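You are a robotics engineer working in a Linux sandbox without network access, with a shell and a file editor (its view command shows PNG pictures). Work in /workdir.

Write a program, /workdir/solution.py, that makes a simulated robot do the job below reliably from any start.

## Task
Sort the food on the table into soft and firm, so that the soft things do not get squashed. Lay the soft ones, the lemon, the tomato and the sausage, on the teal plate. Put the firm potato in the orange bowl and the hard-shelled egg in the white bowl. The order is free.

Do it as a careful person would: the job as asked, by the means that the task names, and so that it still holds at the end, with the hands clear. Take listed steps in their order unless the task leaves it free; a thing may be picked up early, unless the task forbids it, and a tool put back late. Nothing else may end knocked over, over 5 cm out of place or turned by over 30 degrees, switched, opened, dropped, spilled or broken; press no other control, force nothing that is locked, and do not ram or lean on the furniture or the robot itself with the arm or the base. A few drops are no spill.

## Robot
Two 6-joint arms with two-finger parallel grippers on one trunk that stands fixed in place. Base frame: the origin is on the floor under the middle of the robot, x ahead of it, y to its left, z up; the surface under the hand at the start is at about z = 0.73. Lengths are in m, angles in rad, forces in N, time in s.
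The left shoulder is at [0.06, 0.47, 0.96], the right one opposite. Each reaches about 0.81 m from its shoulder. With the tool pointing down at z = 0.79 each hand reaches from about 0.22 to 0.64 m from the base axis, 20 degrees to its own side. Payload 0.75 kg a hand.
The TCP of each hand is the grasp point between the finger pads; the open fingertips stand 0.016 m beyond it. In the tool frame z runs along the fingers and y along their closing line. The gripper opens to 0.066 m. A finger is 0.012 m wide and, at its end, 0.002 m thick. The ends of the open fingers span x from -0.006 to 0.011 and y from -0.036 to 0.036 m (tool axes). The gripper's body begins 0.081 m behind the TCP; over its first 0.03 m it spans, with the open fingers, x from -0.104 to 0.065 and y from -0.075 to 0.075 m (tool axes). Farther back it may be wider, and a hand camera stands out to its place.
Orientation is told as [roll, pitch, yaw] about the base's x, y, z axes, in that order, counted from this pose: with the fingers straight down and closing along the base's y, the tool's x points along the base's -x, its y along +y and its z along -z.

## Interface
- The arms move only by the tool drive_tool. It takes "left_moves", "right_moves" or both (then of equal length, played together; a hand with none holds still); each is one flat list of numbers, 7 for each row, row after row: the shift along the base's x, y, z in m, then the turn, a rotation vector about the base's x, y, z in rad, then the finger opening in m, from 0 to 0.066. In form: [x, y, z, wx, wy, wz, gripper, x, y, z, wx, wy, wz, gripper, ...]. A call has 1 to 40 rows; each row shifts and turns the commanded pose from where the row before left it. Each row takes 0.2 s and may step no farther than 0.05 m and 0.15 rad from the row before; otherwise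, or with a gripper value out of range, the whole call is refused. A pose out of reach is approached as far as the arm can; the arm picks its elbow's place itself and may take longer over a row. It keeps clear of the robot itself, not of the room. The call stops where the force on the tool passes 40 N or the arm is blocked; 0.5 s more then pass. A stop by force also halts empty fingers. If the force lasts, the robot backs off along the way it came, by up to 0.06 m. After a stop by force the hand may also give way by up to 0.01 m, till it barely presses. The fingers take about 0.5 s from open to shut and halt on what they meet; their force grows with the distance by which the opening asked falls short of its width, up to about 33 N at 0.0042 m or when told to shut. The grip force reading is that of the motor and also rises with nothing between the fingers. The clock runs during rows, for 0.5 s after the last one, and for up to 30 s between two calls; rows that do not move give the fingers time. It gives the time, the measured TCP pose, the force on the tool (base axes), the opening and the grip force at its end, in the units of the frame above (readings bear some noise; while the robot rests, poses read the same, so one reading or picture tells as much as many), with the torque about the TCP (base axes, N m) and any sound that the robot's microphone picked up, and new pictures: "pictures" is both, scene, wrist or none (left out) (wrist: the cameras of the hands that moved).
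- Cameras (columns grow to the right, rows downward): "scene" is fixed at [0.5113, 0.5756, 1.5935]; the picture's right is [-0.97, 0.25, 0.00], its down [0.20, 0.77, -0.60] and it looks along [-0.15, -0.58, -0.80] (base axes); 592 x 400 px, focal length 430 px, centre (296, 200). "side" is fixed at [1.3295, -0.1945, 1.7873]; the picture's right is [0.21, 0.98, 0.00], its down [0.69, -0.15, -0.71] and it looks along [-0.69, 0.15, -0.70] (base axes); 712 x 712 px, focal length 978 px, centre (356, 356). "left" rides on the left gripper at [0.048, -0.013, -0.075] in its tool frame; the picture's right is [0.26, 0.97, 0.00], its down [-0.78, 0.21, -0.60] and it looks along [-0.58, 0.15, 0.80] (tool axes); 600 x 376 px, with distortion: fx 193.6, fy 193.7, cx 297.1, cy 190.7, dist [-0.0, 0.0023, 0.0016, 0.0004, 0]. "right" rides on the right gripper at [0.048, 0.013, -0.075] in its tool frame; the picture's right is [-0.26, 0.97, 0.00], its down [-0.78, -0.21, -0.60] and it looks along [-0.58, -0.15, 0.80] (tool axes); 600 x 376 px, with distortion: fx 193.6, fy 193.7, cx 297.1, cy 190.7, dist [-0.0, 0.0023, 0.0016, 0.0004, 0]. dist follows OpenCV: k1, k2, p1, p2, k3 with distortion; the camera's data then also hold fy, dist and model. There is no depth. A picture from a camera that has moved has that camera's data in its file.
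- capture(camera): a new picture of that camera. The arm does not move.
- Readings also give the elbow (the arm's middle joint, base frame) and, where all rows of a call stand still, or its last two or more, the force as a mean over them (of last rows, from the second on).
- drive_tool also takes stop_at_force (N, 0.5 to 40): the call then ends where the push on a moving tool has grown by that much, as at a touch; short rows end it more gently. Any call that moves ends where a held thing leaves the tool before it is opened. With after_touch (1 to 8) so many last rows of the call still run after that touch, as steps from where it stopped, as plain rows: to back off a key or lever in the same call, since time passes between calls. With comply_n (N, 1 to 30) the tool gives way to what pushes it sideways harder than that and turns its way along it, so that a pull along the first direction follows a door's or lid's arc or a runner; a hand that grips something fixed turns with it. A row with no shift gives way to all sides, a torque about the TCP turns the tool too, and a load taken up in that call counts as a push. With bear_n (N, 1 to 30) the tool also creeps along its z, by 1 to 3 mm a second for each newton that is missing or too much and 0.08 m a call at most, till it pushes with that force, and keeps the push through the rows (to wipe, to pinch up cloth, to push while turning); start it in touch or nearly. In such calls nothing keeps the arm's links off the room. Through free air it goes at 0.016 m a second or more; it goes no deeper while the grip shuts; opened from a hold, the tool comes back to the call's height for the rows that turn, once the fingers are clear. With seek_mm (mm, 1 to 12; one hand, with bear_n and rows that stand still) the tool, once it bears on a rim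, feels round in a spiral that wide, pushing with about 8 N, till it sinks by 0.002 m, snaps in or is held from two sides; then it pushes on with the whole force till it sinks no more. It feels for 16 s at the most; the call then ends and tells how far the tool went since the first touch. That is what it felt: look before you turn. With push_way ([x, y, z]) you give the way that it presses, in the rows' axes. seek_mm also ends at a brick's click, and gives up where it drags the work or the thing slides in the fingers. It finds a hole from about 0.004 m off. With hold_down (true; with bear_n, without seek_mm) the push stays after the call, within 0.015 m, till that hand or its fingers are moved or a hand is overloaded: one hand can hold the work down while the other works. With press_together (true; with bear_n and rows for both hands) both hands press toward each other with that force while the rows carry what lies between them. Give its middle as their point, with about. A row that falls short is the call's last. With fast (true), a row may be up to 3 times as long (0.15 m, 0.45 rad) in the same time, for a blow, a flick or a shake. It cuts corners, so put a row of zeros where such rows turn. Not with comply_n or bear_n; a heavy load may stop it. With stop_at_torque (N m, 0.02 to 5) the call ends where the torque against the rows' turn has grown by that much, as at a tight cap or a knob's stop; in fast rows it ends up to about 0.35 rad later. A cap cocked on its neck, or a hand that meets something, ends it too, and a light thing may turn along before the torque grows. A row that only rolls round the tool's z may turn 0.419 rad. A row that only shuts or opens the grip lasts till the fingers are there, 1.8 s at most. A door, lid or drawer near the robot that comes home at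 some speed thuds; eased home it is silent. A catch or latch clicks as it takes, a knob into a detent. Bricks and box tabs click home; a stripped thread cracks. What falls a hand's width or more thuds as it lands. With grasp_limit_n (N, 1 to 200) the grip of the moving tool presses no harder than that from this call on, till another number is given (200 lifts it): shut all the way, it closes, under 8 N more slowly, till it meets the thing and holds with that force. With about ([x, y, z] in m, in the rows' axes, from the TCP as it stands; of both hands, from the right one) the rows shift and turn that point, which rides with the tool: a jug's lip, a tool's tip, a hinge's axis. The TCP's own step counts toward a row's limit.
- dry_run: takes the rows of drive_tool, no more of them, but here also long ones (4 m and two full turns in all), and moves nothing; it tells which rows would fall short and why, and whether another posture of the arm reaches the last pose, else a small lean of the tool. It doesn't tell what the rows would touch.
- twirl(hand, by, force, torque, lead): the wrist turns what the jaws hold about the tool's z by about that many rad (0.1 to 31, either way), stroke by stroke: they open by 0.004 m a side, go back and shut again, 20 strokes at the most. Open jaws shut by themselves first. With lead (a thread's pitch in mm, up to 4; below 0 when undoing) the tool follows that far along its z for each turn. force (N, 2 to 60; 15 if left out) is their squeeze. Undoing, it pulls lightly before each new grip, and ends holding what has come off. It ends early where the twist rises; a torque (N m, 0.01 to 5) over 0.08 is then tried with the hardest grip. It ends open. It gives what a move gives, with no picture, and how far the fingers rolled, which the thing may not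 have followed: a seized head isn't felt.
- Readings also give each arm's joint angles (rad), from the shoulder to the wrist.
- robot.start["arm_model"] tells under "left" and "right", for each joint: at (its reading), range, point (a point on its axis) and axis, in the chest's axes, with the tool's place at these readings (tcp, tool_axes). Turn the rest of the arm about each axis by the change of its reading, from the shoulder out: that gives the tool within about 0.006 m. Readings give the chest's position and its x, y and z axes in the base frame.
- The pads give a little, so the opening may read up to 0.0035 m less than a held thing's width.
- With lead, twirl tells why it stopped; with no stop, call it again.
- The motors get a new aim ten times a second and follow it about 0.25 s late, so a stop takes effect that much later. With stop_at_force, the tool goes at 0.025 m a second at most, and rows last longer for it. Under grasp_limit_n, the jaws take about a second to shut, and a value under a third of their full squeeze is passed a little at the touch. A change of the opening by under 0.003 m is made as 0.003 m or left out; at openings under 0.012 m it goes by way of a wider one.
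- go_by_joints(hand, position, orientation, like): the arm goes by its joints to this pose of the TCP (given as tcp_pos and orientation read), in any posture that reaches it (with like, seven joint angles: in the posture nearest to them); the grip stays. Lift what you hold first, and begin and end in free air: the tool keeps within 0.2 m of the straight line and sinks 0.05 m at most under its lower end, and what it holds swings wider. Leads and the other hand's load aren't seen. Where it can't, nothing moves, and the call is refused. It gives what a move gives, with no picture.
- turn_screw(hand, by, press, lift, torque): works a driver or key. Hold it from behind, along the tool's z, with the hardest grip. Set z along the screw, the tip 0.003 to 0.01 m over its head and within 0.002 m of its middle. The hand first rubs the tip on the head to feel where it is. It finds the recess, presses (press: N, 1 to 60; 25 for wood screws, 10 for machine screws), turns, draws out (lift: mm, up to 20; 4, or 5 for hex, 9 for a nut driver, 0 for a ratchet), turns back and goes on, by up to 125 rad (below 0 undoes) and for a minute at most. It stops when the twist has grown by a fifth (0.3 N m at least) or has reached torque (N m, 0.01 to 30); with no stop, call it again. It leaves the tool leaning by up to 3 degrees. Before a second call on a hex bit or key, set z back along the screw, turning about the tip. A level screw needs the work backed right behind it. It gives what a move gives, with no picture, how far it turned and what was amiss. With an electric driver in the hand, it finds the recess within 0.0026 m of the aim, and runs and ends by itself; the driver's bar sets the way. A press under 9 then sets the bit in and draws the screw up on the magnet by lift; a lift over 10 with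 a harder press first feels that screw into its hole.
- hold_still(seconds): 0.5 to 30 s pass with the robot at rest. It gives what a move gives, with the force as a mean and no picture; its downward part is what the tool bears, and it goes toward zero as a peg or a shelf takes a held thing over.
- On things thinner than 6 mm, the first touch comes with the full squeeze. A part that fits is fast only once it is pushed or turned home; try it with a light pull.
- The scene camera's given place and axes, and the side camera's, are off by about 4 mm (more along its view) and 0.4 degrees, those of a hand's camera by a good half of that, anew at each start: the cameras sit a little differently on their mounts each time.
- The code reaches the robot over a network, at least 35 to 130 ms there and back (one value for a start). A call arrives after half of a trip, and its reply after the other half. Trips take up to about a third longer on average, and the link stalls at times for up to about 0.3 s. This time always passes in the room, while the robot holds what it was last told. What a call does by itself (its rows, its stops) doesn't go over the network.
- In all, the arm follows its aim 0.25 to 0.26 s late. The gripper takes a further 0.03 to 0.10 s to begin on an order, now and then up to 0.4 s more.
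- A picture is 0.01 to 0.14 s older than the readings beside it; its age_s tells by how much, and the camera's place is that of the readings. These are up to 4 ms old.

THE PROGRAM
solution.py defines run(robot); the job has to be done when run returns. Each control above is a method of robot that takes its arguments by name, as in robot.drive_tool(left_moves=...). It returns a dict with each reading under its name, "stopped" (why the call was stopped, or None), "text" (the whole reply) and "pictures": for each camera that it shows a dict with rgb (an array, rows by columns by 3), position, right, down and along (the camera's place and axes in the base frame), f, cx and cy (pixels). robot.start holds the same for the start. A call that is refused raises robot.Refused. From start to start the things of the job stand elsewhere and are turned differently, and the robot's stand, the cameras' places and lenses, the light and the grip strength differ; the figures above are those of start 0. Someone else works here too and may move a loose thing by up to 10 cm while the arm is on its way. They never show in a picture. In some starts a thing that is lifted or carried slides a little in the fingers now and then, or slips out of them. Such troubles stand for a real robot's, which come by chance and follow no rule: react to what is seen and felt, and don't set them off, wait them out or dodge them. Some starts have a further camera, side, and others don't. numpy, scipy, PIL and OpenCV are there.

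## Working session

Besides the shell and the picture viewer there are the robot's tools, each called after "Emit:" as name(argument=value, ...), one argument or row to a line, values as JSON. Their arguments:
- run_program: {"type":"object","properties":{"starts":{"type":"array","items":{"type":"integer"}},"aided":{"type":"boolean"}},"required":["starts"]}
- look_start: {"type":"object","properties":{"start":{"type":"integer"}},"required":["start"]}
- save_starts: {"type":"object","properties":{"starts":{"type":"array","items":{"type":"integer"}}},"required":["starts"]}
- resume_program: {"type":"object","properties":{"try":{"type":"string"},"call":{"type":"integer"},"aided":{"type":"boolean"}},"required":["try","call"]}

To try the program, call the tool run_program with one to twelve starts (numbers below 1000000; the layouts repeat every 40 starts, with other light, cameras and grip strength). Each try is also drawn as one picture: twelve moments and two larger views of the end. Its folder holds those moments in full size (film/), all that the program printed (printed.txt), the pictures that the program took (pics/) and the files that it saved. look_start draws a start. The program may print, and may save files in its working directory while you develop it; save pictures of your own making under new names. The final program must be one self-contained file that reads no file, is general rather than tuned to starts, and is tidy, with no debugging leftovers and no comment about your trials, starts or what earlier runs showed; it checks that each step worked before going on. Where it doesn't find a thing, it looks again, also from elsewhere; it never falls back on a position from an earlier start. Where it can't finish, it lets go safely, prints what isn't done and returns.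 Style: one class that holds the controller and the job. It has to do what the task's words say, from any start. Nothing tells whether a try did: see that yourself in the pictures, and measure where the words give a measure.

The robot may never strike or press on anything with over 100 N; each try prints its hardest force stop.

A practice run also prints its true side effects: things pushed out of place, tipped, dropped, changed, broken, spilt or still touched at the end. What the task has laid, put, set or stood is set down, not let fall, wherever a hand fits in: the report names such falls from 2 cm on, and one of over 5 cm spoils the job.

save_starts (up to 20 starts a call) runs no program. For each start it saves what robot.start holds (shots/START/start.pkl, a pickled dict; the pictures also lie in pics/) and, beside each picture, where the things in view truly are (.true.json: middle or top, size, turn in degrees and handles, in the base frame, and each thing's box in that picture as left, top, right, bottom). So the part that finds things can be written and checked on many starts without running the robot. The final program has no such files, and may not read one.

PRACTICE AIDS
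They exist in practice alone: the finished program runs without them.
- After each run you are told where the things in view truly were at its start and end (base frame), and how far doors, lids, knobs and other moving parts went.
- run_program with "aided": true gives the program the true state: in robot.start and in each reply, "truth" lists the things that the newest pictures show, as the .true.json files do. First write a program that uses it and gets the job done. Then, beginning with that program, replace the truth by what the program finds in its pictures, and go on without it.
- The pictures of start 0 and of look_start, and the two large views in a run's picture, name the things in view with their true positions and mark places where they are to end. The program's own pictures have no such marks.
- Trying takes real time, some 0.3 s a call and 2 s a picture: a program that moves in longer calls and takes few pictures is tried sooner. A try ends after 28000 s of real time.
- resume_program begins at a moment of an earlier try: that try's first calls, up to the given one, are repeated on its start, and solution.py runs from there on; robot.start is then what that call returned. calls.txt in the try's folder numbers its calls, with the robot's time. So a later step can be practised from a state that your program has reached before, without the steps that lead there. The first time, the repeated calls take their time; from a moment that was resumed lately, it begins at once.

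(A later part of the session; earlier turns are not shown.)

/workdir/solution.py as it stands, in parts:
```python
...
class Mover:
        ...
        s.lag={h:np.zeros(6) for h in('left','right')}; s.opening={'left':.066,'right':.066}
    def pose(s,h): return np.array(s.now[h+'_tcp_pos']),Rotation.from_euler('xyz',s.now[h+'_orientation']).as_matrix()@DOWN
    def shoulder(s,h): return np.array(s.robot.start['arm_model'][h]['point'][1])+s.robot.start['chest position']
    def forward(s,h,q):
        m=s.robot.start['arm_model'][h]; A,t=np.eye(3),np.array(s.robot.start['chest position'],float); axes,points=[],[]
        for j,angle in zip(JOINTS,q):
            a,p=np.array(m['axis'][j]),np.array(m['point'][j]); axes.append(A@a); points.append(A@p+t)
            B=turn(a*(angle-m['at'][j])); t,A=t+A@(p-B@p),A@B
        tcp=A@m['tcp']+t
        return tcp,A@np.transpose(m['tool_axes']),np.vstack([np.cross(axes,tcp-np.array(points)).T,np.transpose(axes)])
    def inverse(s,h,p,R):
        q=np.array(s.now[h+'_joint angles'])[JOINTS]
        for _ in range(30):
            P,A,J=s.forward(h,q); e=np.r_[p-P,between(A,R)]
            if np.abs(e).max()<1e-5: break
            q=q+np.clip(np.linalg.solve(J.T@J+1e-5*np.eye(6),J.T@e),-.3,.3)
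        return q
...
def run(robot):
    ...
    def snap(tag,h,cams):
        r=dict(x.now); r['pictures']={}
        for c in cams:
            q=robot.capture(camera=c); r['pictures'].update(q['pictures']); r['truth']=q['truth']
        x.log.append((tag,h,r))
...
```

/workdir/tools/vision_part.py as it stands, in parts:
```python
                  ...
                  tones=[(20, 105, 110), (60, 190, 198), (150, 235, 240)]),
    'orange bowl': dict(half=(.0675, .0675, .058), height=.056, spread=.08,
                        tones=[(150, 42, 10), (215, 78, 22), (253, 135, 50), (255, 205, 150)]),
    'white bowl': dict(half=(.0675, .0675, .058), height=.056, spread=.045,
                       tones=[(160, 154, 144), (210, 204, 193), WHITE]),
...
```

View /workdir/view/a.png

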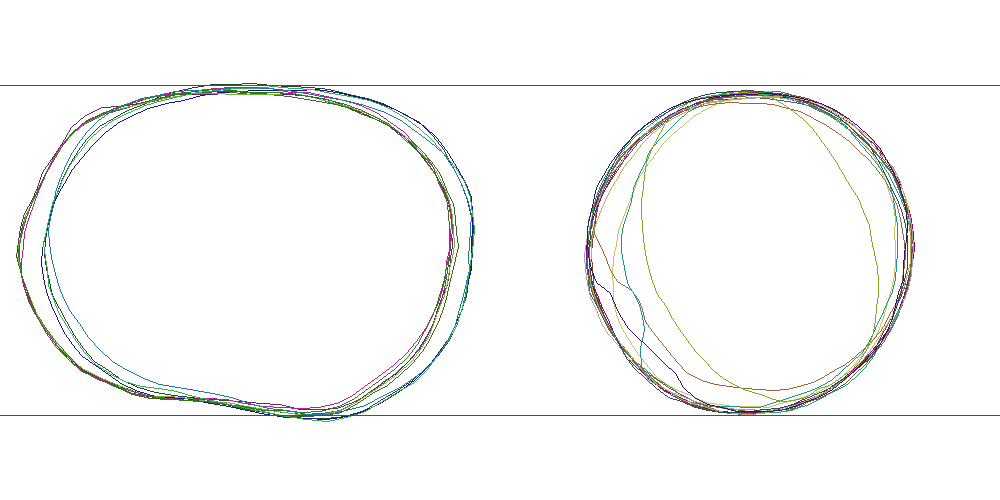

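View /workdir/view/b.png

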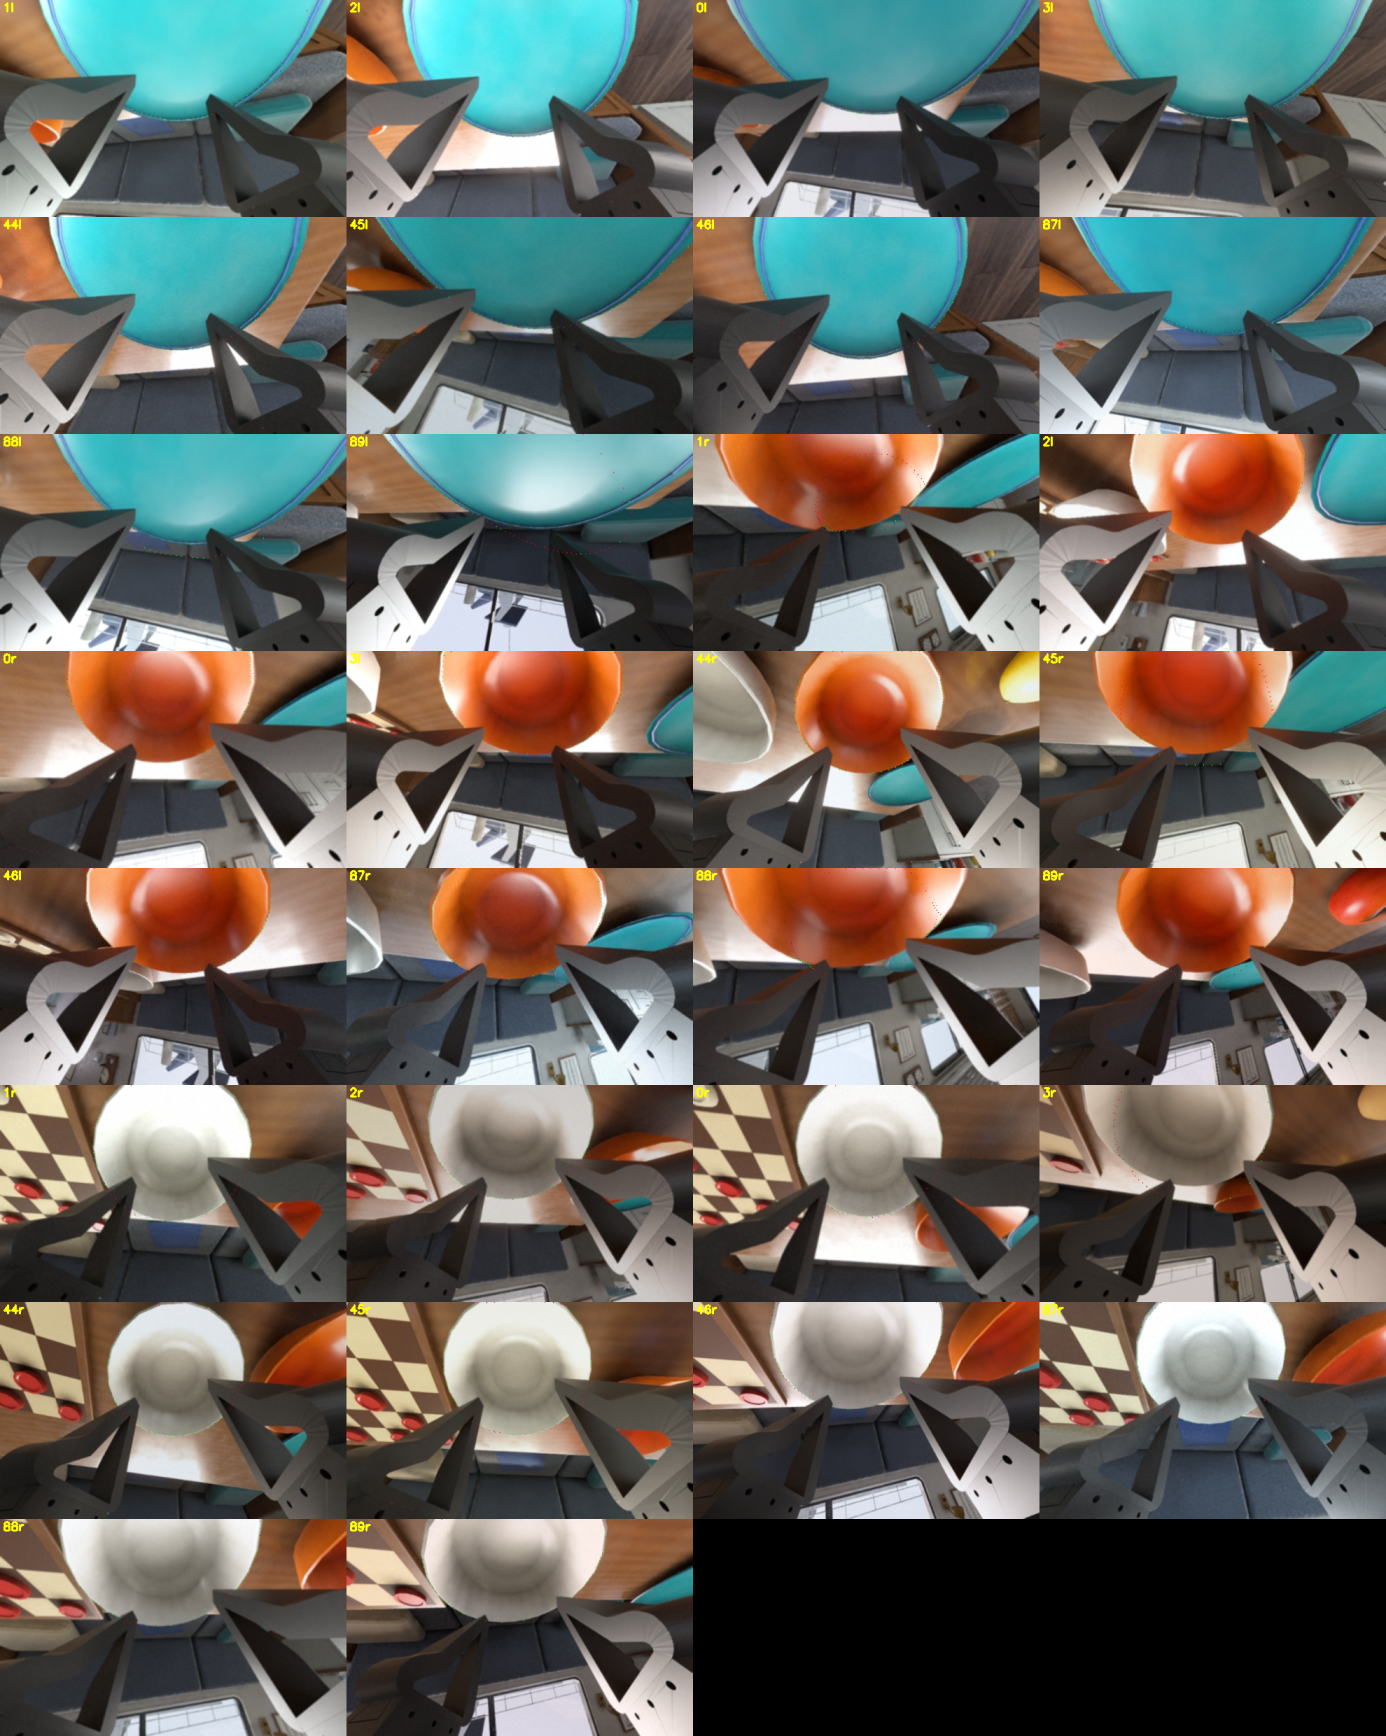

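```bash
mkdir -p /workdir/dev; cd /workdir; cat > dev/core.py <<'E'
"""Sorts the food: the soft things onto the teal plate, the potato and the egg into their bowls."""
from types import SimpleNamespace as Record

import cv2
import numpy as np
from scipy.optimize import least_squares
from scipy.spatial import cKDTree
from scipy.spatial.transform import Rotation

TABLE = 0.73
FLOOR = TABLE + .007        # inside of the plate and the bowls
WHITE = (255, 255, 255)

# half: half axes, the long one first; height: of the middle (of a vessel: the rim) over its support;
# tones: the colour from shade to glare; spread: how far a colour may stray from these.
KINDS = {
    'plate': Record(half=(.111, .111, .012), height=.019, spread=.10,
                    tones=[(20, 105, 110), (60, 190, 198), (150, 235, 240)]),
    'orange bowl': Record(half=(.0675, .0675, .058), height=.056, spread=.08,
                          tones=[(150, 42, 10), (215, 78, 22), (253, 135, 50), (255, 205, 150)]),
    'white bowl': Record(half=(.0675, .0675, .058), height=.056, spread=.045,
                         tones=[(160, 154, 144), (210, 204, 193), WHITE]),
    'tomato': Record(half=(.0328, .0328, .029), height=.028, spread=.08,
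                     tones=[(110, 25, 12), (205, 62, 32), (252, 120, 75)]),
    'lemon': Record(half=(.040, .029, .0285), height=.0285, spread=.07,
                    tones=[(130, 102, 15), (225, 190, 45), (253, 240, 100), (255, 255, 200), WHITE]),
    'potato': Record(half=(.046, .033, .027), height=.027, spread=.04,
                     tones=[(110, 82, 45), (200, 158, 100), (243, 212, 148), (255, 250, 210), WHITE]),
    'sausage': Record(half=(.058, .012, .012), height=.012, spread=.04,
                      tones=[(165, 118, 103), (220, 170, 152), (250, 215, 200), WHITE]),
    'egg': Record(half=(.0285, .0215, .0215), height=.021, spread=.035,
                  tones=[(165, 115, 88), (205, 150, 117), (245, 198, 162), (255, 240, 215), WHITE]),
}
VESSELS = ('plate', 'orange bowl', 'white bowl')

# squeeze: N; spot: the wished place from the vessel's middle, away from the shoulder and across.
JOB = {
    'egg': Record(vessel='white bowl', squeeze=7, spot=(0, 0)),
    'potato': Record(vessel='orange bowl', squeeze=12, spot=(0, 0)),
    'tomato': Record(vessel='plate', squeeze=4, spot=(.015, -.046)),
    'lemon': Record(vessel='plate', squeeze=4, spot=(.015, .046)),
    'sausage': Record(vessel='plate', squeeze=4, spot=(-.055, 0)),
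}

HANDS = {'left': 1, 'right': -1}
DOWN = np.diag([-1., 1, -1])
UP = np.array([0, 0, 1.])
OPEN = .066
WRIST = .2                  # from the TCP back to the wrist's centre
REACH = .575                # from the shoulder to the wrist's centre
JOINTS = [0, 1, 3, 4, 5, 6]
PLAY = np.array([.0035, .023, .011, .004, .006, .006])      # how far friction holds each joint back
# Edges of an open finger as the hand's camera sees them, its bulk, and the face of the gripper's body.
FINGER_EDGES = np.array([[(-.025, .0394, -.05), (-.0036, .0336, .01)], [(-.002, .033, .0155), (.004, .033, .0155)],
                         [(.0092, .0367, .012), (.0155, .0511, -.02)]])
FINGER = np.array([(x, y, z) for y, z, xs in ((.035, .016, (-.004, .007)), (.041, 0, (-.007, .011)),
                                              (.051, -.02, (-.014, .016)), (.07, -.05, (-.03, .022))) for x in xs])
BODY = np.array([(x, y, -.081) for x in np.linspace(-.104, .065, 6) for y in np.linspace(-.075, .075, 5)])


class Setback(Exception):
    """A step did not work out; the thing has to be looked for and taken anew."""


class Sorter:
    def __init__(self, robot):
        self.robot = robot
        self.now = robot.start
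        self.lag = {hand: np.zeros(6) for hand in HANDS}
        self.opening = dict.fromkeys(HANDS, OPEN)
        self.mount = {hand: np.zeros(3) for hand in HANDS}
        self.tables = self.colour_tables()
        self.things = {}

    # ------------------------------------------------------------------ geometry

    @staticmethod
    def turn(vector):
        return Rotation.from_rotvec(vector).as_matrix()

    @staticmethod
    def between(first, second):
        return Rotation.from_matrix(second @ first.T).as_rotvec()

    @staticmethod
    def unit(v):
        return v / np.maximum(np.linalg.norm(v, axis=-1, keepdims=True), 1e-12)

    @staticmethod
    def wrap(angle, middle=0., period=2 * np.pi):
        return middle + (angle - middle + period / 2) % period - period / 2

    def lying(self, name, centre, yaw, bend=0., size=1.):
        return Record(name=name, centre=np.array(centre, float), axes=self.turn(yaw * UP), bend=bend, size=size)

    @staticmethod
    def heading(thing):
        return np.arctan2(thing.axes[1, 0], thing.axes[0, 0])

    @staticmethod
    def skin(thing, ball):
        """Points of the unit ball as points on the thing, from its middle; the sausage is blunt and bent."""
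        points = ball * KINDS[thing.name].half
        if thing.name == 'sausage':
            t = ball[..., 0] ** 2
            points[..., 1:] *= np.sqrt(1 + t + t ** 2 + t ** 3 + t ** 4)[..., None]
            points[..., 1] += thing.bend * t
        return points * thing.size @ thing.axes.T

    def ground(self, points):
        """Height of the table or the vessel under each point."""
        height = np.full(points.shape[:-1], TABLE)
        for name in VESSELS:
            if name in self.things:
                kind = KINDS[name]
                out = np.linalg.norm(points[..., :2] - self.things[name].centre[:2], axis=-1) / kind.half[0]
                height = np.where(out < 1, FLOOR + (TABLE + kind.height - FLOOR) * out ** 3.5, height)
        return height

    def room(self, points, ignore):
        """Least distance from the points to the things on the table; vessels count as filled."""
        least = .1
        for name, thing in self.things.items():
            if name in ignore:
                continue
            offset, half = points - thing.centre, np.array(KINDS[name].half)
            if name in VESSELS:
                gap = np.maximum(np.linalg.norm(offset[..., :2], axis=-1) - half[0], offset[..., 2])
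            else:
                core = (half[0] - half[1]) * thing.axes[:, 0]
                along = np.clip(offset @ core / (core @ core + 1e-12), -1, 1)
                gap = np.linalg.norm(offset - along[..., None] * core, axis=-1) - half[1]
            least = min(least, gap.min())
        return least

    @staticmethod
    def fingers(points, opening):
        one = points - [0, (OPEN - opening) / 2, 0]
        return np.stack([one, one * [1, -1, 1]])

    def hand_points(self, opening):
        return np.concatenate([*self.fingers(FINGER, opening), BODY])

    # ------------------------------------------------------------------ arms

    def pose(self, hand):
        tool = Rotation.from_euler('xyz', self.now[hand + '_orientation']).as_matrix() @ DOWN
        return np.array(self.now[hand + '_tcp_pos']), tool

    def width(self, hand):
        return self.now[hand + '_gripper_width']

    def shoulder(self, hand):
        return np.add(self.robot.start['arm_model'][hand]['point'][1], self.robot.start['chest position'])

    def bearing(self, hand, point):
        way = point - self.shoulder(hand)
        return np.arctan2(way[1], way[0])

    def leaning(self, hand, point, yaw, back=0.):
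        """The most upright tool that reaches the point and the way back from it; None if there is none."""
        way, bearing = point - self.shoulder(hand), self.bearing(hand, point)
        tilts = np.arange(0, 1, .02)
        along = np.stack([np.sin(tilts) * np.cos(bearing), np.sin(tilts) * np.sin(bearing), -np.cos(tilts)], -1)
        stretch = np.max([np.linalg.norm(way - (WRIST + extra) * along, axis=-1) for extra in (0, back)], 0)
        if stretch.min() > REACH:
            return None
        tilt = tilts[np.argmax(stretch <= REACH)]
        return self.turn(tilt * np.array([np.sin(bearing), -np.cos(bearing), 0])) @ self.turn(yaw * UP) @ DOWN

    def stance(self, hand, point, tool):
        """A pose as position, lean and yaw, the yaw counted the way round that the wrist can turn."""
        lean = self.unit(np.cross(tool[:, 2], UP)) * -np.arccos(np.clip(-tool[2, 2], -1, 1))
        flat = self.turn(-lean) @ tool @ DOWN
        return np.r_[point, lean, self.wrap(np.arctan2(flat[1, 0], flat[0, 0]), self.bearing(hand, point))]

    def forward(self, hand, angles):
        model = self.robot.start['arm_model'][hand]
        frame, shift = np.eye(3), np.array(self.robot.start['chest position'], float)
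        axes, points = [], []
        for joint, angle in zip(JOINTS, angles):
            axis, point = np.array(model['axis'][joint]), np.array(model['point'][joint])
            axes.append(frame @ axis)
            points.append(frame @ point + shift)
            swing = self.turn(axis * (angle - model['at'][joint]))
            shift, frame = shift + frame @ (point - swing @ point), frame @ swing
        tcp = frame @ model['tcp'] + shift
        jacobian = np.vstack([np.cross(axes, tcp - np.array(points)).T, np.transpose(axes)])
        return tcp, frame @ np.transpose(model['tool_axes']), jacobian

    def inverse(self, hand, point, tool):
        angles = np.array(self.now[hand + '_joint angles'])[JOINTS]
        for _ in range(40):
            tcp, axes, jacobian = self.forward(hand, angles)
            miss = np.r_[point - tcp, self.between(axes, tool)]
            if np.abs(miss).max() < 1e-5:
                break
            angles = angles + np.clip(np.linalg.solve(jacobian.T @ jacobian + 1e-5 * np.eye(6), jacobian.T @ miss), -.3, .3)
        return angles

    def drive(self, hand, rows, **options):
        moves = [float(x) for row in rows for x in (*row, self.opening[hand])]
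        self.now = self.robot.drive_tool(**{hand + '_moves': moves}, **options)

    def step(self, hand, point, tool, pace):
        """One straight move; it first takes up the play of the joints that change direction."""
        here, there = self.inverse(hand, *self.pose(hand)), self.inverse(hand, point, tool)
        change, lag = there - here, self.lag[hand]
        slack = .8 * PLAY * np.sign(change) - lag
        lead = lag + slack * (slack * change > 0) * np.clip(np.abs(change) / .002, 0, 1)
        poses = [self.forward(hand, angles) for angles in (here + lag, here + lead, there + lead)]
        rows = []
        for (start, first, _), (end, second, _), stride in zip(poses, poses[1:], (.04, pace)):
            twist = np.r_[end - start, self.between(first, second)]
            count = int(np.clip(np.ceil(max(np.linalg.norm(twist[:3]) / stride, np.linalg.norm(twist[3:]) / .12)), 1, 36))
            rows += [twist / count] * count
        self.drive(hand, rows)
        self.lag[hand] = np.clip(there + lead - self.inverse(hand, *self.pose(hand)), -PLAY, PLAY)
        if self.now['stopped']:
            raise Setback(f'the {hand} arm was stopped: {self.now["stopped"]}')

    def move(self, hand, point, tool, within=.004, pace=.03, tries=3):
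        start, end = self.stance(hand, *self.pose(hand)), self.stance(hand, point, tool)
        legs = int(np.ceil(abs(end[6] - start[6]) / 1.3))
        for leg in range(1, legs):
            via = start + (end - start) * leg / legs
            self.step(hand, via[:3], self.turn(via[3:6]) @ self.turn(via[6] * UP) @ DOWN, pace)
        for _ in range(tries):
            self.step(hand, point, tool, pace)
            if np.linalg.norm(point - self.pose(hand)[0]) < within:
                break

    def set_fingers(self, hand, opening, **options):
        self.opening[hand] = opening
        self.drive(hand, np.zeros((2, 6)), **options)

    def rise(self, hand, height):
        """Draws the hand back along its fingers up to that height."""
        point, tool = self.pose(hand)
        if point[2] < height - .005:
            self.move(hand, point + tool[:, 2] * (height - point[2]) / tool[2, 2], tool, within=.01, pace=.015)

    def park(self, hand):
        side = HANDS[hand]
        rest = np.array([.2, .3 * side, 1.08])
        if np.linalg.norm(self.pose(hand)[0] - rest) > .04:
            self.rise(hand, TABLE + .14)
            self.move(hand, rest, self.turn(-.8 * side * UP) @ DOWN, pace=.04, tries=1)

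    # ------------------------------------------------------------------ pictures

    @staticmethod
    def tint(rgb):
        rgb = np.asarray(rgb, np.float32)
        top = rgb.max(-1)
        return np.stack([(rgb[..., 0] - rgb[..., 1]) / (top + 8), (rgb[..., 1] - rgb[..., 2]) / (top + 8), top / 700], -1)

    def colour_tables(self):
        """For each kind of thing, how much each colour looks like it."""
        levels = np.arange(2, 256, 4)
        cube = self.tint(np.stack(np.meshgrid(levels, levels, levels, indexing='ij'), -1)).reshape(-1, 3)
        tables = {}
        for name, kind in KINDS.items():
            path = np.concatenate([np.linspace(a, b, 20) for a, b in zip(kind.tones, kind.tones[1:])])
            distance = cKDTree(self.tint(path)).query(cube)[0] / kind.spread
            tables[name] = np.exp(-.5 * distance ** 2).astype(np.float32)
        return tables

    def look(self, camera):
        self.now = self.robot.capture(camera=camera)
        return self.make_view(camera, self.now['pictures'][camera])

    def make_view(self, camera, picture):
        rgb = cv2.GaussianBlur(picture['rgb'], (0, 0), .7)
        level = rgb.astype(np.int32) >> 2
        view = Record(
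            eye=np.array(picture['position'], float), axes=np.array([picture[k] for k in ('right', 'down', 'along')], float),
            focal=np.array([picture['f'], picture.get('fy', picture['f'])]),
            middle=np.array([picture['cx'], picture['cy']]) - .5, lens=picture.get('dist', np.zeros(5)),
            rgb=rgb, lab=cv2.cvtColor(rgb.astype(np.float32) / 255, cv2.COLOR_RGB2Lab),
            code=level[..., 0] << 12 | level[..., 1] << 6 | level[..., 2], free=np.ones(rgb.shape[:2], np.float32))
        if camera in HANDS:
            view.tcp, view.tool = self.pose(camera)
            view.mount = (view.eye - view.tcp) @ view.tool + self.mount[camera]
            view.aim = view.axes @ view.tool
            self.skewed(view, np.zeros(3))
            bulk = np.concatenate([FINGER_EDGES.reshape(-1, 3), FINGER[4:], [(-.04, .04, -.07), (0, .08, -.07)]])
            for finger in self.fingers(bulk, self.width(camera)):
                self.cover(view, view.tcp + finger @ view.tool.T)
        return view

    def skewed(self, view, skew):
        """Turns a hand's camera about the TCP by what the hand truly stands off its reading."""
        tool = view.tool @ self.turn(skew)
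        view.eye, view.axes = view.tcp + tool @ view.mount, view.aim @ tool.T
        return view

    def cover(self, view, points):
        hull = cv2.convexHull(self.project(view, points).round().astype(np.int32))
        cv2.fillPoly(view.free, [hull], 0)
        cv2.polylines(view.free, [hull], True, 0, 3)

    @staticmethod
    def project(view, points):
        c = (points - view.eye) @ view.axes.T
        depth = np.maximum(c[..., 2], 1e-3)
        x, y = np.clip(c[..., 0] / depth, -3, 3), np.clip(c[..., 1] / depth, -3, 3)
        k1, k2, p1, p2, k3 = view.lens
        r = np.minimum(x * x + y * y, 4)
        gain = 1 + r * (k1 + r * (k2 + r * k3))
        bent = [x * gain + 2 * p1 * x * y + p2 * (r + 2 * x * x), y * gain + p1 * (r + 2 * y * y) + 2 * p2 * x * y]
        return np.stack(bent, -1) * view.focal + view.middle

    @staticmethod
    def sample(image, pixels):
        flat = pixels.reshape(-1, 2).astype(np.float32)
        rows = np.pad(flat, ((0, -len(flat) % 1024), (0, 0))).reshape(-1, 1024, 2)
        values = cv2.remap(image, rows, None, cv2.INTER_LINEAR)
        return values.reshape((-1,) + image.shape[2:])[:len(flat)].reshape(pixels.shape[:-1] + image.shape[2:])

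    def calibrate(self, hand):
        """Finds where the hand's camera truly sits, from the edges of the open fingers."""
        view = self.look(hand)
        smooth = cv2.GaussianBlur(np.sqrt(view.rgb.astype(np.float32)), (0, 0), .7)
        edges = np.sqrt((cv2.Sobel(smooth, -1, 1, 0) ** 2 + cv2.Sobel(smooth, -1, 0, 1) ** 2).sum(-1))
        lines = self.fingers(FINGER_EDGES, OPEN).reshape(-1, 2, 3) @ view.tool.T + view.tcp
        counts = [14, 5, 14] * 2
        points = np.concatenate([np.linspace(*line, count) for line, count in zip(lines, counts)])
        ahead = points + .01 * np.repeat(lines[:, 1] - lines[:, 0], counts, 0)
        steps = np.arange(-7, 8) * .001
        shifts = np.stack(np.meshgrid(steps, steps, steps), -1).reshape(-1, 3)
        strength = self.sample(np.sqrt(cv2.GaussianBlur(edges, (0, 0), 1.2)), self.project(view, points - shifts[:, None]))
        shift = shifts[np.argmax(strength.mean(-1) - 550 * (shifts ** 2).sum(-1))]
        for _ in range(2):
            pixels = self.project(view, points - shift)
            normal = self.unit(self.project(view, ahead - shift) - pixels)[:, ::-1] * [1, -1]
            offsets = np.linspace(-2.5, 2.5, 21)
            profile = self.sample(edges, pixels[:, None] + normal[:, None] * offsets[:, None])
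            weight = np.maximum(profile - .7 * profile.max(-1, keepdims=True), 1e-6)
            found = pixels + normal * (weight @ offsets / weight.sum(-1))[:, None]
            clear = (profile.max(-1) > 2) & (np.abs(offsets[profile.argmax(-1)]) < 2.4)
            shift = least_squares(lambda s: np.r_[((self.project(view, points - s) - found) * normal).sum(-1) * clear, s / .005],
                                  shift, loss='soft_l1', f_scale=.4, x_scale=.001).x
        self.mount[hand] = self.mount[hand] + shift @ view.tool

    # ------------------------------------------------------------------ finding things

    def silhouette(self, view, thing, count=24):
        """Points where the camera's rays graze the thing; its centre may be a list of centres."""
        eye = (view.eye - thing.centre) @ thing.axes / KINDS[thing.name].half
        far = np.maximum(np.linalg.norm(eye, axis=-1, keepdims=True), 1.05)
        toward = self.unit(eye)
        across = self.unit(np.cross(toward, [1, 0, 0]))
        angle = np.linspace(0, 2 * np.pi, count, endpoint=False)[:, None]
        ring = np.cos(angle) * across[..., None, :] + np.sin(angle) * np.cross(toward, across)[..., None, :]
        ring = (toward / far)[..., None, :] + ring * np.sqrt(1 - far ** -2)[..., None, :]
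        if thing.name in VESSELS:
            ring = np.where(ring[..., 2:] > 0, self.unit(ring * [1, 1, 0]), ring)
        return thing.centre[..., None, :] + self.skin(thing, ring)

    def outline(self, view, thing, count):
        """The thing's outline in the picture, with outward normals and pixels per metre."""
        points = self.silhouette(view, thing, count)
        rim = self.project(view, points)
        normal = self.unit((np.roll(rim, -1, -2) - np.roll(rim, 1, -2))[..., ::-1] * [1, -1])
        normal *= np.sign((normal * (rim - rim.mean(-2, keepdims=True))).sum((-1, -2), keepdims=True))
        return rim, normal, view.focal[0] / np.maximum((points - view.eye) @ view.axes[2], .03)

    def rate(self, view, thing, likeness):
        """How well the thing explains the picture: its colour inside, not outside, and an edge all round."""
        rim, normal, scale = self.outline(view, thing, 48 if thing.name in VESSELS else 24)
        band = normal * np.maximum(.004 * scale, 2)[..., None]
        inner, outer = rim - band, rim + band
        seen = self.sample(view.free, inner) * self.sample(view.free, outer)

        def average(values, weight):
            return (values * weight).sum(-1) / (weight.sum(-1) + .03 * weight.shape[-1])

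        body = np.concatenate([inner, (inner + rim.mean(-2, keepdims=True)) / 2], -2)
        inside = average(self.sample(likeness, body), self.sample(view.free, body))
        outside = average(self.sample(likeness, outer) + self.sample(likeness, outer + band), seen) / 2
        step = np.linalg.norm(self.sample(view.lab, inner) - self.sample(view.lab, outer), axis=-1)
        contrast = average(np.minimum(step / 20, 1), seen)
        return inside * (contrast - .5 * outside) * np.minimum(seen.mean(-1) / (.2 if thing.name in VESSELS else .6), 1)

    def score_map(self, view, name, grid):
        """The best rating at each place of the grid, and the yaw that gives it."""
        likeness = self.tables[name][view.code]
        core = KINDS[name].half[1] * .7 * np.array([[0, 0, 0], [1, 0, 0], [-1, 0, 0], [0, 1, 0], [0, -1, 0]])
        pixels = self.project(view, grid[..., None, :] + core)
        hopeful = self.sample(likeness * view.free, pixels).sum(-1) > .3 * self.sample(view.free, pixels).sum(-1) + .1
        score, turned = np.zeros(grid.shape[:2], np.float32), np.zeros(grid.shape[:2])
        if hopeful.any():
            count = {'sausage': 24, 'potato': 8, 'lemon': 6, 'egg': 6}.get(name, 1)
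            yaws = np.arange(count) * np.pi / count
            rated = np.array([self.rate(view, self.lying(name, grid[hopeful], yaw), likeness) for yaw in yaws])
            score[hopeful], turned[hopeful] = rated.max(0), yaws[rated.argmax(0)]
        return score, turned

    def places(self, name, low, high, pitch):
        """A grid of places where the thing's middle would lie."""
        axes = [np.arange(a, b, pitch) for a, b in zip(low, high)]
        grid = np.stack(np.meshgrid(*axes, [TABLE], indexing='ij'), -1)[:, :, 0]
        grid[..., 2] = (TABLE if name in VESSELS else self.ground(grid)) + KINDS[name].height
        return grid

    def spot(self, view, name, around, reach):
        """The thing as this view shows it near a place, or None."""
        grid = self.places(name, around[:2] - reach, around[:2] + reach, .003)
        score, yaw = self.score_map(view, name, grid)
        best = np.unravel_index(np.argmax(score - np.linalg.norm(grid - around, axis=-1)), score.shape)
        self.last_score = score[best]
        return self.lying(name, grid[best], yaw[best]) if score[best] > .25 else None

    def trace(self, view, thing, reach):
        """Follows the thing's true edge within reach of its expected outline."""
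        count = 120 if thing.name in VESSELS else 72
        rim, normal, scale = self.outline(view, thing, count)
        offsets = np.linspace(-reach, reach, 41)
        way = normal[:, None]
        pixels = rim[:, None] + (scale[:, None] * offsets)[..., None] * way
        likeness = self.tables[thing.name][view.code]
        step = np.linalg.norm(self.sample(view.lab, pixels - way) - self.sample(view.lab, pixels + way), axis=-1)
        free = self.sample(view.free, pixels - 2 * way) * self.sample(view.free, pixels + 2 * way) > .99
        fading = self.sample(likeness, pixels - 3 * way) - self.sample(likeness, pixels + 3 * way)
        gain = np.where(free, np.sqrt(step) * (1 + .5 * fading), 2) - .5 * (offsets / reach) ** 2
        kink = .5 * ((offsets[:, None] - offsets) / .0012) ** 2
        total, choices = np.zeros(len(offsets)), []
        for row in np.concatenate([gain] * 3):
            options = total - kink
            choices.append(options.argmax(1))
            total = options.max(1) + row
        path = [total.argmax()]
        for choice in choices[:0:-1]:
            path.append(choice[path[-1]])
        taken = np.arange(count), np.array(path[::-1][count:2 * count])
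        return Record(view=view, edge=pixels[taken], normal=normal, scale=scale,
                      weight=np.minimum(step[taken] / 10, 1) * free[taken])

    def misfit(self, sighting, thing, skew):
        """How far the traced edge lies outside the thing's outline, in metres."""
        view = self.skewed(sighting.view, skew)
        rim = self.project(view, self.silhouette(view, thing, len(sighting.edge)))
        return ((sighting.edge - rim) * sighting.normal).sum(-1) / sighting.scale

    def fit(self, sightings, thing, skew, height, doubt):
        """The thing's pose and the hand's skew that suit all sightings; its height is known within doubt."""
        def moved(x):
            return Record(name=thing.name, centre=x[:3], axes=thing.axes @ self.turn(x[3] * UP), bend=x[4], size=x[5])

        def residuals(x):
            edges = np.concatenate([self.misfit(s, moved(x), x[6:]) * s.weight / .001 for s in sightings])
            edges = .4 * edges / (1 + edges ** 2) ** .25
            priors = [(x[:2] - thing.centre[:2]) / .02, [(x[2] - height) / doubt, x[3] / .5, x[4] / .01],
                      [(x[5] - 1) / (.005 if thing.name in VESSELS else .025)], x[6:] / [.04, .04, .02]]
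            return np.concatenate([edges, *priors])

        start = np.r_[thing.centre, 0, thing.bend, thing.size, skew]
        x = least_squares(residuals, start, x_scale=[.001] * 3 + [.03, .001] + [.01] * 4, max_nfev=20).x
        return moved(x), x[6:]

    def refine(self, view, thing, skew, sightings, height, doubt=.001):
        """Adds this view to the sightings and fits the thing to them."""
        sightings.append(None)
        for reach in (.009, .005):
            sightings[-1] = self.trace(self.skewed(view, skew), thing, reach)
            thing, skew = self.fit(sightings, thing, skew, height, doubt)
        self.skewed(view, skew)
        return thing, skew

    def off_middle(self, sighting, thing, skew, across):
        """How far the middle between the thing's two flanks lies from its centre, along the closing line."""
        out = self.misfit(sighting, thing, skew)
        points = self.silhouette(sighting.view, thing, len(out))
        side = self.unit(points - thing.centre) @ across
        flanks = [np.exp((sign * side - 1) / .04) * (sighting.weight + .02) for sign in (1, -1)]
        return (np.average(out, weights=flanks[0]) - np.average(out, weights=flanks[1])) / 2

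    # ------------------------------------------------------------------ taking

    def plan_grasp(self, hand, name):
        """The cheapest way for this hand to take the thing, or None."""
        thing, (long, short, _) = self.things[name], KINDS[name].half
        bearing, plans = self.bearing(hand, thing.centre), []
        for twist in np.arange(24) * np.pi / 12:
            yaw = self.wrap(self.heading(thing) + twist, bearing)
            width = 2 * np.hypot(short * np.cos(twist), long * np.sin(twist))
            tool = self.leaning(hand, thing.centre, yaw, back=.14)
            if tool is None or abs(yaw - bearing) > 2.3 or width > (.058 if name == 'egg' else 2 * short + .0005):
                continue
            opening = min(OPEN, width + .018)
            points = thing.centre + self.hand_points(opening) @ tool.T
            back = max(.003, (self.ground(thing.centre) + .004 - points[:, 2].min()) / -tool[2, 2])
            room = self.room(points - back * tool[:, 2], [name] + [v for v in VESSELS if self.lies_in(name, v)])
            cost = (100 * max(.01 - room, 0) + .1 * abs(yaw - bearing) + 15 * (width - 2 * short) + 30 * back
                    + np.arccos(-tool[2, 2]) + 2 * abs(tool[2, 1]))
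            plans.append(Record(hand=hand, tool=tool, twist=twist, opening=opening, back=back, room=room, cost=cost))
        return min(plans, key=lambda plan: plan.cost, default=None)

    def hover(self, hand, name):
        """Brings the hand's camera over the thing, finds it and its neighbours anew, and plans the grasp."""
        for _ in range(4):
            plan, thing = self.plan_grasp(hand, name), self.things[name]
            if plan is None:
                raise Setback(f'the {hand} hand does not reach the {name}')
            self.rise(hand, TABLE + .14)
            self.move(hand, thing.centre - .14 * plan.tool[:, 2], plan.tool, within=.015)
            view = self.look(hand)
            seen = self.spot(view, name, thing.centre, .13)
            if seen is None:
                raise Setback(f'the {name} is not where it was seen')
            self.things[name] = self.refine(view, seen, np.zeros(3), [], seen.centre[2])[0]
            self.cover(view, self.silhouette(view, self.things[name]))
            for other in JOB:
                if other != name and other in self.things and np.linalg.norm(self.things[other].centre - seen.centre) < .13:
                    self.things[other] = self.spot(view, other, self.things[other].centre, .025) or self.things[other]
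            again = self.plan_grasp(hand, name)
            if (again and np.linalg.norm(seen.centre - thing.centre) < .03
                    and np.linalg.norm(self.between(plan.tool, again.tool)) < .5):
                return again
        raise Setback(f'the {name} is seen at a new place each time')

    def take(self, hand, name):
        """Feeds the fingers down round the thing by sight, shuts them gently and lifts it."""
        plan = self.hover(hand, name)
        if self.opening[hand] != plan.opening:
            self.set_fingers(hand, plan.opening)
        thing, skew, sightings = self.things[name], np.zeros(3), []
        height, tool, goal, planned = self.ground(thing.centre) + KINDS[name].height, plan.tool, thing.centre, self.heading(thing)
        slack = max((plan.opening - 2 * KINDS[name].half[1]) / 4, .0006)
        for stage, above in enumerate((.13, .085, .055) + (.034,) * 5):
            self.move(hand, goal - above * tool[:, 2], tool @ self.turn(-skew), pace=.012,
                      within=.005 if stage < 2 else .002)
            view = self.skewed(self.look(hand), skew)
            seen = self.spot(view, name, thing.centre, .02)
            if seen is None:
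                raise Setback(f'the {name} was lost from sight')
            thing.centre = seen.centre
            thing, skew = self.refine(view, thing, skew, sightings, height)
            self.things[name] = thing
            if stage < 3 and name != 'tomato':
                tool = self.turn((self.heading(thing) - planned) * UP) @ plan.tool
            goal = thing.centre + tool[:, 1] * self.off_middle(sightings[-1], thing, skew, tool[:, 1])
            miss = (goal - view.tcp) @ tool
            self.note('stage', name, stage, 'score %.2f' % self.last_score, 'miss', miss * 1000, 'skew', np.degrees(skew), 'size %.3f' % thing.size, 'flank %.1f' % ((goal - thing.centre) @ tool[:, 1] * 1000))
            if stage >= 3 and abs(miss[1]) < slack and abs(miss[0]) < .004:
                break
        grip = goal - plan.back * tool[:, 2]
        self.move(hand, grip, tool @ self.turn(-skew), within=.003, pace=.006, tries=2)
        self.note('down', name, (grip - self.pose(hand)[0]) @ tool * 1000, self.now[hand + '_wrist_force'])
        if (grip - self.pose(hand)[0]) @ tool[:, 2] > .008:
            raise Setback(f'the fingers did not get down round the {name}')
        self.set_fingers(hand, 0, grasp_limit_n=JOB[name].squeeze)
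        self.note('shut', name, self.width(hand), self.now[hand + '_grip_force'])
        point, read = self.pose(hand)
        true = read @ self.turn(skew)
        held = Record(name=name, centre=(thing.centre - point) @ true * [1, 0, 1], axes=true.T @ thing.axes,
                      bend=thing.bend, size=1.)
        self.check_hold(hand, name)
        self.move(hand, point + .025 * UP, read, within=.01, pace=.008)
        self.check_hold(hand, name)
        return held

    def check_hold(self, hand, name):
        if self.width(hand) < 1.2 * KINDS[name].half[1]:
            raise Setback(f'the {name} is not between the fingers')

    # ------------------------------------------------------------------ setting down

    def carried(self, held, point, tool):
        return Record(name=held.name, centre=point + tool @ held.centre, axes=tool @ held.axes, bend=held.bend, size=1.)

    def load_points(self, held, opening):
        """Points on the held thing and on the hand, in the tool's frame."""
        ball = self.unit(np.stack(np.meshgrid(*[np.arange(-3., 4)] * 3), -1).reshape(-1, 3))
        return np.concatenate([held.centre + self.skin(held, ball), self.hand_points(opening)])

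    def plan_release(self, hand, held):
        """The cheapest pose that leaves the held thing just over a free spot in its vessel, or None."""
        name, job = held.name, JOB[held.name]
        middle = self.things[job.vessel].centre
        bearing = self.bearing(hand, middle)
        wish = middle + self.turn(bearing * UP) @ (*job.spot, 0)
        opening = min(OPEN, 2 * KINDS[name].half[1] + .014)
        load, plans = self.load_points(held, opening), []
        steps = np.arange(-6, 7) * .011 if job.vessel == 'plate' else [0]
        for spot in (middle + (x, y, 0) for x in steps for y in steps if np.hypot(x, y) < .068):
            spot[2] = self.ground(spot) + KINDS[name].height
            for yaw in bearing + np.arange(-6, 7) * np.pi / 12:
                tool = self.leaning(hand, spot, yaw, back=.08)
                if tool is None:
                    continue
                point = spot - tool @ held.centre
                points = point + load @ tool.T
                lift = (self.ground(points) - points[:, 2]).max() + .003
                room = self.room(points + lift * UP, (name,) + VESSELS)
                overhang = np.linalg.norm(points[:343, :2] - middle[:2], axis=-1).max() - KINDS[job.vessel].half[0] + .015
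                cost = (100 * max(.01 - room, 0) + 10 * np.linalg.norm((spot - wish)[:2]) + 60 * lift
                        + 100 * max(overhang, 0) + .1 * abs(yaw - bearing))
                plans.append(Record(point=point + lift * UP, tool=tool, opening=opening, lift=lift, room=room, cost=cost))
        return min(plans, key=lambda plan: plan.cost, default=None)

    def carry(self, hand, held, point, tool):
        """Carries the held thing to over the point, no higher than the things on the way ask for."""
        start, first = self.pose(hand)
        load, swing = self.load_points(held, self.width(hand)), self.between(first, tool)
        swept = np.concatenate([(start + (point - start) * t) * [1, 1, 0] + load @ (self.turn(swing * t) @ first).T
                                for t in np.linspace(0, 1, 25)])
        height = TABLE + .03 - swept[:, 2].min()
        while height < TABLE + .2 and self.room(swept + height * UP, [held.name]) < .025:
            height += .005
        if start[2] < height - .005:
            self.move(hand, np.r_[start[:2], height], first, within=.008, pace=.015)
        self.move(hand, np.r_[point[:2], height], tool, within=.006, pace=.02)
        self.check_hold(hand, held.name)

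    def inspect(self, hand, held):
        """Sees how the thing now sits in the fingers and where its vessel stands."""
        view, vessel = self.look(hand), JOB[held.name].vessel
        thing = self.carried(held, view.tcp, view.tool)
        thing, skew = self.refine(view, thing, np.zeros(3), [], thing.centre[2], doubt=.01)
        true = view.tool @ self.turn(skew)
        self.note('held', held.name, held.centre * 1000, (thing.centre - view.tcp) @ true * 1000, 'size %.3f' % thing.size)
        self.cover(view, self.silhouette(view, thing))
        seen = self.spot(self.skewed(view, np.zeros(3)), vessel, self.things[vessel].centre, .13)
        if seen is None:
            self.note('no vessel', self.last_score)
            return held
        seen, skew = self.refine(view, seen, np.zeros(3), [], seen.centre[2], doubt=.002)
        self.note('vessel', 'score %.2f' % self.last_score, (seen.centre - self.things[vessel].centre) * 1000, np.degrees(skew))
        self.things[vessel] = seen
        return held

    def set_down(self, hand, held):
        name = held.name
        plan = self.plan_release(hand, held)
        if plan is None:
            raise Setback(f'the {hand} hand does not reach the {JOB[name].vessel}')
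        self.carry(hand, held, plan.point, plan.tool)
        held = self.inspect(hand, held)
        plan = self.plan_release(hand, held)
        self.note('release', name, plan.point, 'tilt %.0f lift %.1f room %.1f' % (np.degrees(np.arccos(-plan.tool[2, 2])), plan.lift * 1000, plan.room * 1000))
        self.move(hand, np.r_[plan.point[:2], self.pose(hand)[0][2]], plan.tool, pace=.015)
        self.move(hand, plan.point + .015 * UP, plan.tool, pace=.008, tries=1)
        self.move(hand, plan.point, plan.tool, within=.003, pace=.004, tries=2)
        self.note('at', (plan.point - self.pose(hand)[0]) * 1000, self.width(hand), self.now[hand + '_wrist_force'])
        self.check_hold(hand, name)
        self.set_fingers(hand, plan.opening)
        point, tool = self.pose(hand)
        self.things[name] = self.carried(held, point, tool)
        self.move(hand, point - .04 * tool[:, 2], tool, pace=.008, tries=1)
        self.rise(hand, TABLE + .15)
        self.set_fingers(hand, OPEN)
        view = self.look(hand)
        seen = self.spot(view, name, self.things[name].centre, .1)
        self.note('after', name, 'score %.2f' % self.last_score, seen and (seen.centre - self.things[name].centre) * 1000)
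        if seen is None:
            raise Setback(f'the {name} is not seen where it was set down')
        self.things[name] = seen

    def lies_in(self, name, vessel):
        return (name in self.things and vessel in self.things and
                np.linalg.norm((self.things[name].centre - self.things[vessel].centre)[:2]) < KINDS[vessel].half[0] - .02)

    def note(self, *a):
        pass
E
cat > dev/aided_tail.py <<'E'

import pickle, traceback
np.set_printoptions(precision=1,suppress=True,linewidth=200)
TN={'plate':'teal melamine plate','orange bowl':'orange melamine bowl','white bowl':'white melamine bowl'}
def axis(t):
    if 'corners' not in t: return np.radians(t['yaw'])+(np.pi/2 if t['name']=='egg' else 0)
    c=np.array(t['corners']); d=max([c[2]-c[0],c[3]-c[1]],key=np.linalg.norm); return np.arctan2(d[1],d[0])
class Dev(Sorter):
    log=[]; n=0
    def note(self,*a):
        with open('notes.txt','a') as f: print('%.0f'%self.now['t'],*a,file=f)
    def look(self,camera):
        v=super().look(camera); self.log.append((camera,self.now)); return v
    def truth(self):
        T={}
        for c in('scene','side'):
            if c in self.robot.start['pictures']:
                T.update({t['name']:t for t in self.robot.capture(camera=c)['truth']})
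        for n in KINDS:
            t=T.get(TN.get(n,n))
            if t:
                c=np.array(t['centre']); c[2]=(TABLE if n in VESSELS else self.ground(c))+KINDS[n].height
                self.things[n]=self.lying(n,c,axis(t))
def run(robot):
    x=Dev(robot)
    for h in HANDS: x.park(h); x.calibrate(h)
    x.truth()
    for name in JOB:
        v=x.things[JOB[name].vessel].centre
        hand=min(HANDS,key=lambda h:max(np.linalg.norm(v-x.shoulder(h)),np.linalg.norm(x.things[name].centre-x.shoulder(h))))
        for h in HANDS:
            if h!=hand: x.park(h)
        for k in range(2):
            try:
                held=x.take(hand,name); x.set_down(hand,held); break
            except Setback as e:
                print(name,e); x.note('SETBACK',e); x.set_fingers(hand,OPEN); x.park(hand); x.truth()
                if x.lies_in(name,JOB[name].vessel): break
    for h in HANDS: x.park(h)
    pickle.dump(x.log,open('log.pkl','wb'))
E
cat dev/core.py dev/aided_tail.py > solution.py; python3 -c "import solution"
```

```text
(no output)
```

Emit:
run_program(
  starts=[1],
  aided=true,
)

```text
start 1: the program crashed; ended at 3 s after 2 calls; force stops 0; side effects: none; picture: runs/011_start1/film.png
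truly, at the start (base frame, m): lemon middle [0.419, 0.062, 0.758]; teal melamine plate middle [0.621, 0.2, 0.74], turned 1.0 degrees; tomato middle [0.3, 0.041, 0.756]; sausage middle [0.418, 0.223, 0.742]; potato middle [0.333, -0.067, 0.756], turned -78.0 degrees; orange melamine bowl middle [0.615, -0.042, 0.758], turned -51.0 degrees; egg middle [0.306, -0.33, 0.749], turned 44.0 degrees; white melamine bowl middle [0.583, -0.23, 0.758], turned -180.0 degrees; cream checker middle [0.493, -0.36, 0.746], turned -168.0 degrees; cream checker middle [0.453, -0.4, 0.746], turned -118.0 degrees; cream checker middle [0.533, -0.4, 0.746], turned -171.0 degrees; cream checker middle [0.453, -0.48, 0.746], turned -119.0 degrees
truly, at the end (base frame, m): lemon middle [0.419, 0.062, 0.758]; teal melamine plate middle [0.621, 0.2, 0.74], turned 1.0 degrees; tomato middle [0.3, 0.041, 0.756]; sausage middle [0.418, 0.223, 0.742]; potato middle [0.333, -0.067, 0.756], turned -78.0 degrees; orange melamine bowl middle [0.615, -0.042, 0.758], turned -51.0 degrees; egg middle [0.306, -0.33, 0.749], turned 44.0 degrees; white melamine bowl middle [0.583, -0.23, 0.758], turned -180.0 degrees; cream checker middle [0.493, -0.36, 0.746], turned -168.0 degrees; cream checker middle [0.453, -0.4, 0.746], turned -118.0 degrees; cream checker middle [0.533, -0.4, 0.746], turned -171.0 degrees; cream checker middle [0.453, -0.48, 0.746], turned -119.0 degrees
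Traceback (most recent call last):
  File "solution.py", line 692, in run
    for h in HANDS: x.park(h); x.calibrate(h)
                               ~~~~~~~~~~~^^^
  File "solution.py", line 323, in calibrate
    view = self.look(hand)
  File "solution.py", line 679, in look
    v=super().look(camera); self.log.append((camera,self.now)); return v
  File "solution.py", line 271, in look
    return self.make_view(camera, self.now['pictures'][camera])
           ~~~~~~~~~~~~~~^^^^^^^^^^^^^^^^^^^^^^^^^^^^^^^^^^^^^^
  File "solution.py", line 283, in make_view
    view.tcp, view.tool = self.pose(camera)
                          ~~~~~~~~~^^^^^^^^
  File "solution.py", line 147, in pose
    tool = Rotation.from_euler('xyz', self.now[hand + '_orientation']).as_matrix() @ DOWN
                                      ~~~~~~~~^^^^^^^^^^^^^^^^^^^^^^^
KeyError: 'left_orientation'
```

```bash
cd /workdir; python3 - <<'E'
s=open('dev/core.py').read()
s=s.replace("""        self.now = self.robot.capture(camera=camera)
        return self.make_view(camera, self.now['pictures'][camera])
""","""        if camera in HANDS:
            self.drive(camera, np.zeros((1, 6)), pictures='wrist')
        reply = self.now if camera in HANDS else self.robot.capture(camera=camera)
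        return self.make_view(camera, reply['pictures'][camera])
""")
open('dev/core.py','w').write(s)
E
cat dev/core.py dev/aided_tail.py > solution.py
```

```text
(no output)
```

Emit:
run_program(
  starts=[1],
  aided=true,
)

```text
start 1: the program ran to its end; ended at 314 s after 220 calls; force stops 1, the hardest at 40 N; side effects: none; picture: runs/012_start1/film.png
truly, at the start (base frame, m): lemon middle [0.419, 0.062, 0.758]; teal melamine plate middle [0.621, 0.2, 0.74], turned 1.0 degrees; tomato middle [0.3, 0.041, 0.756]; sausage middle [0.418, 0.223, 0.742]; potato middle [0.333, -0.067, 0.756], turned -78.0 degrees; orange melamine bowl middle [0.615, -0.042, 0.758], turned -51.0 degrees; egg middle [0.306, -0.33, 0.749], turned 44.0 degrees; white melamine bowl middle [0.583, -0.23, 0.758], turned -180.0 degrees; cream checker middle [0.493, -0.36, 0.746], turned -168.0 degrees; cream checker middle [0.453, -0.4, 0.746], turned -118.0 degrees; cream checker middle [0.533, -0.4, 0.746], turned -171.0 degrees; cream checker middle [0.453, -0.48, 0.746], turned -119.0 degrees
truly, at the end (base frame, m): lemon middle [0.659, 0.217, 0.762]; teal melamine plate middle [0.621, 0.2, 0.74], turned 1.0 degrees; tomato middle [0.588, 0.151, 0.766]; sausage middle [0.413, 0.225, 0.742]; potato middle [0.616, -0.051, 0.76], turned -162.0 degrees; orange melamine bowl middle [0.612, -0.053, 0.758], turned -52.0 degrees; egg middle [0.588, -0.227, 0.753], turned 89.0 degrees; white melamine bowl middle [0.583, -0.23, 0.758], turned 180.0 degrees; cream checker middle [0.453, -0.4, 0.746], turned -118.0 degrees
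solution.py:498: RuntimeWarning: invalid value encountered in arccos
  + np.arccos(-tool[2, 2]) + 2 * abs(tool[2, 1]))
tomato the tomato is not seen where it was set down
sausage the sausage is not between the fingers
sausage the sausage is not between the fingers
```

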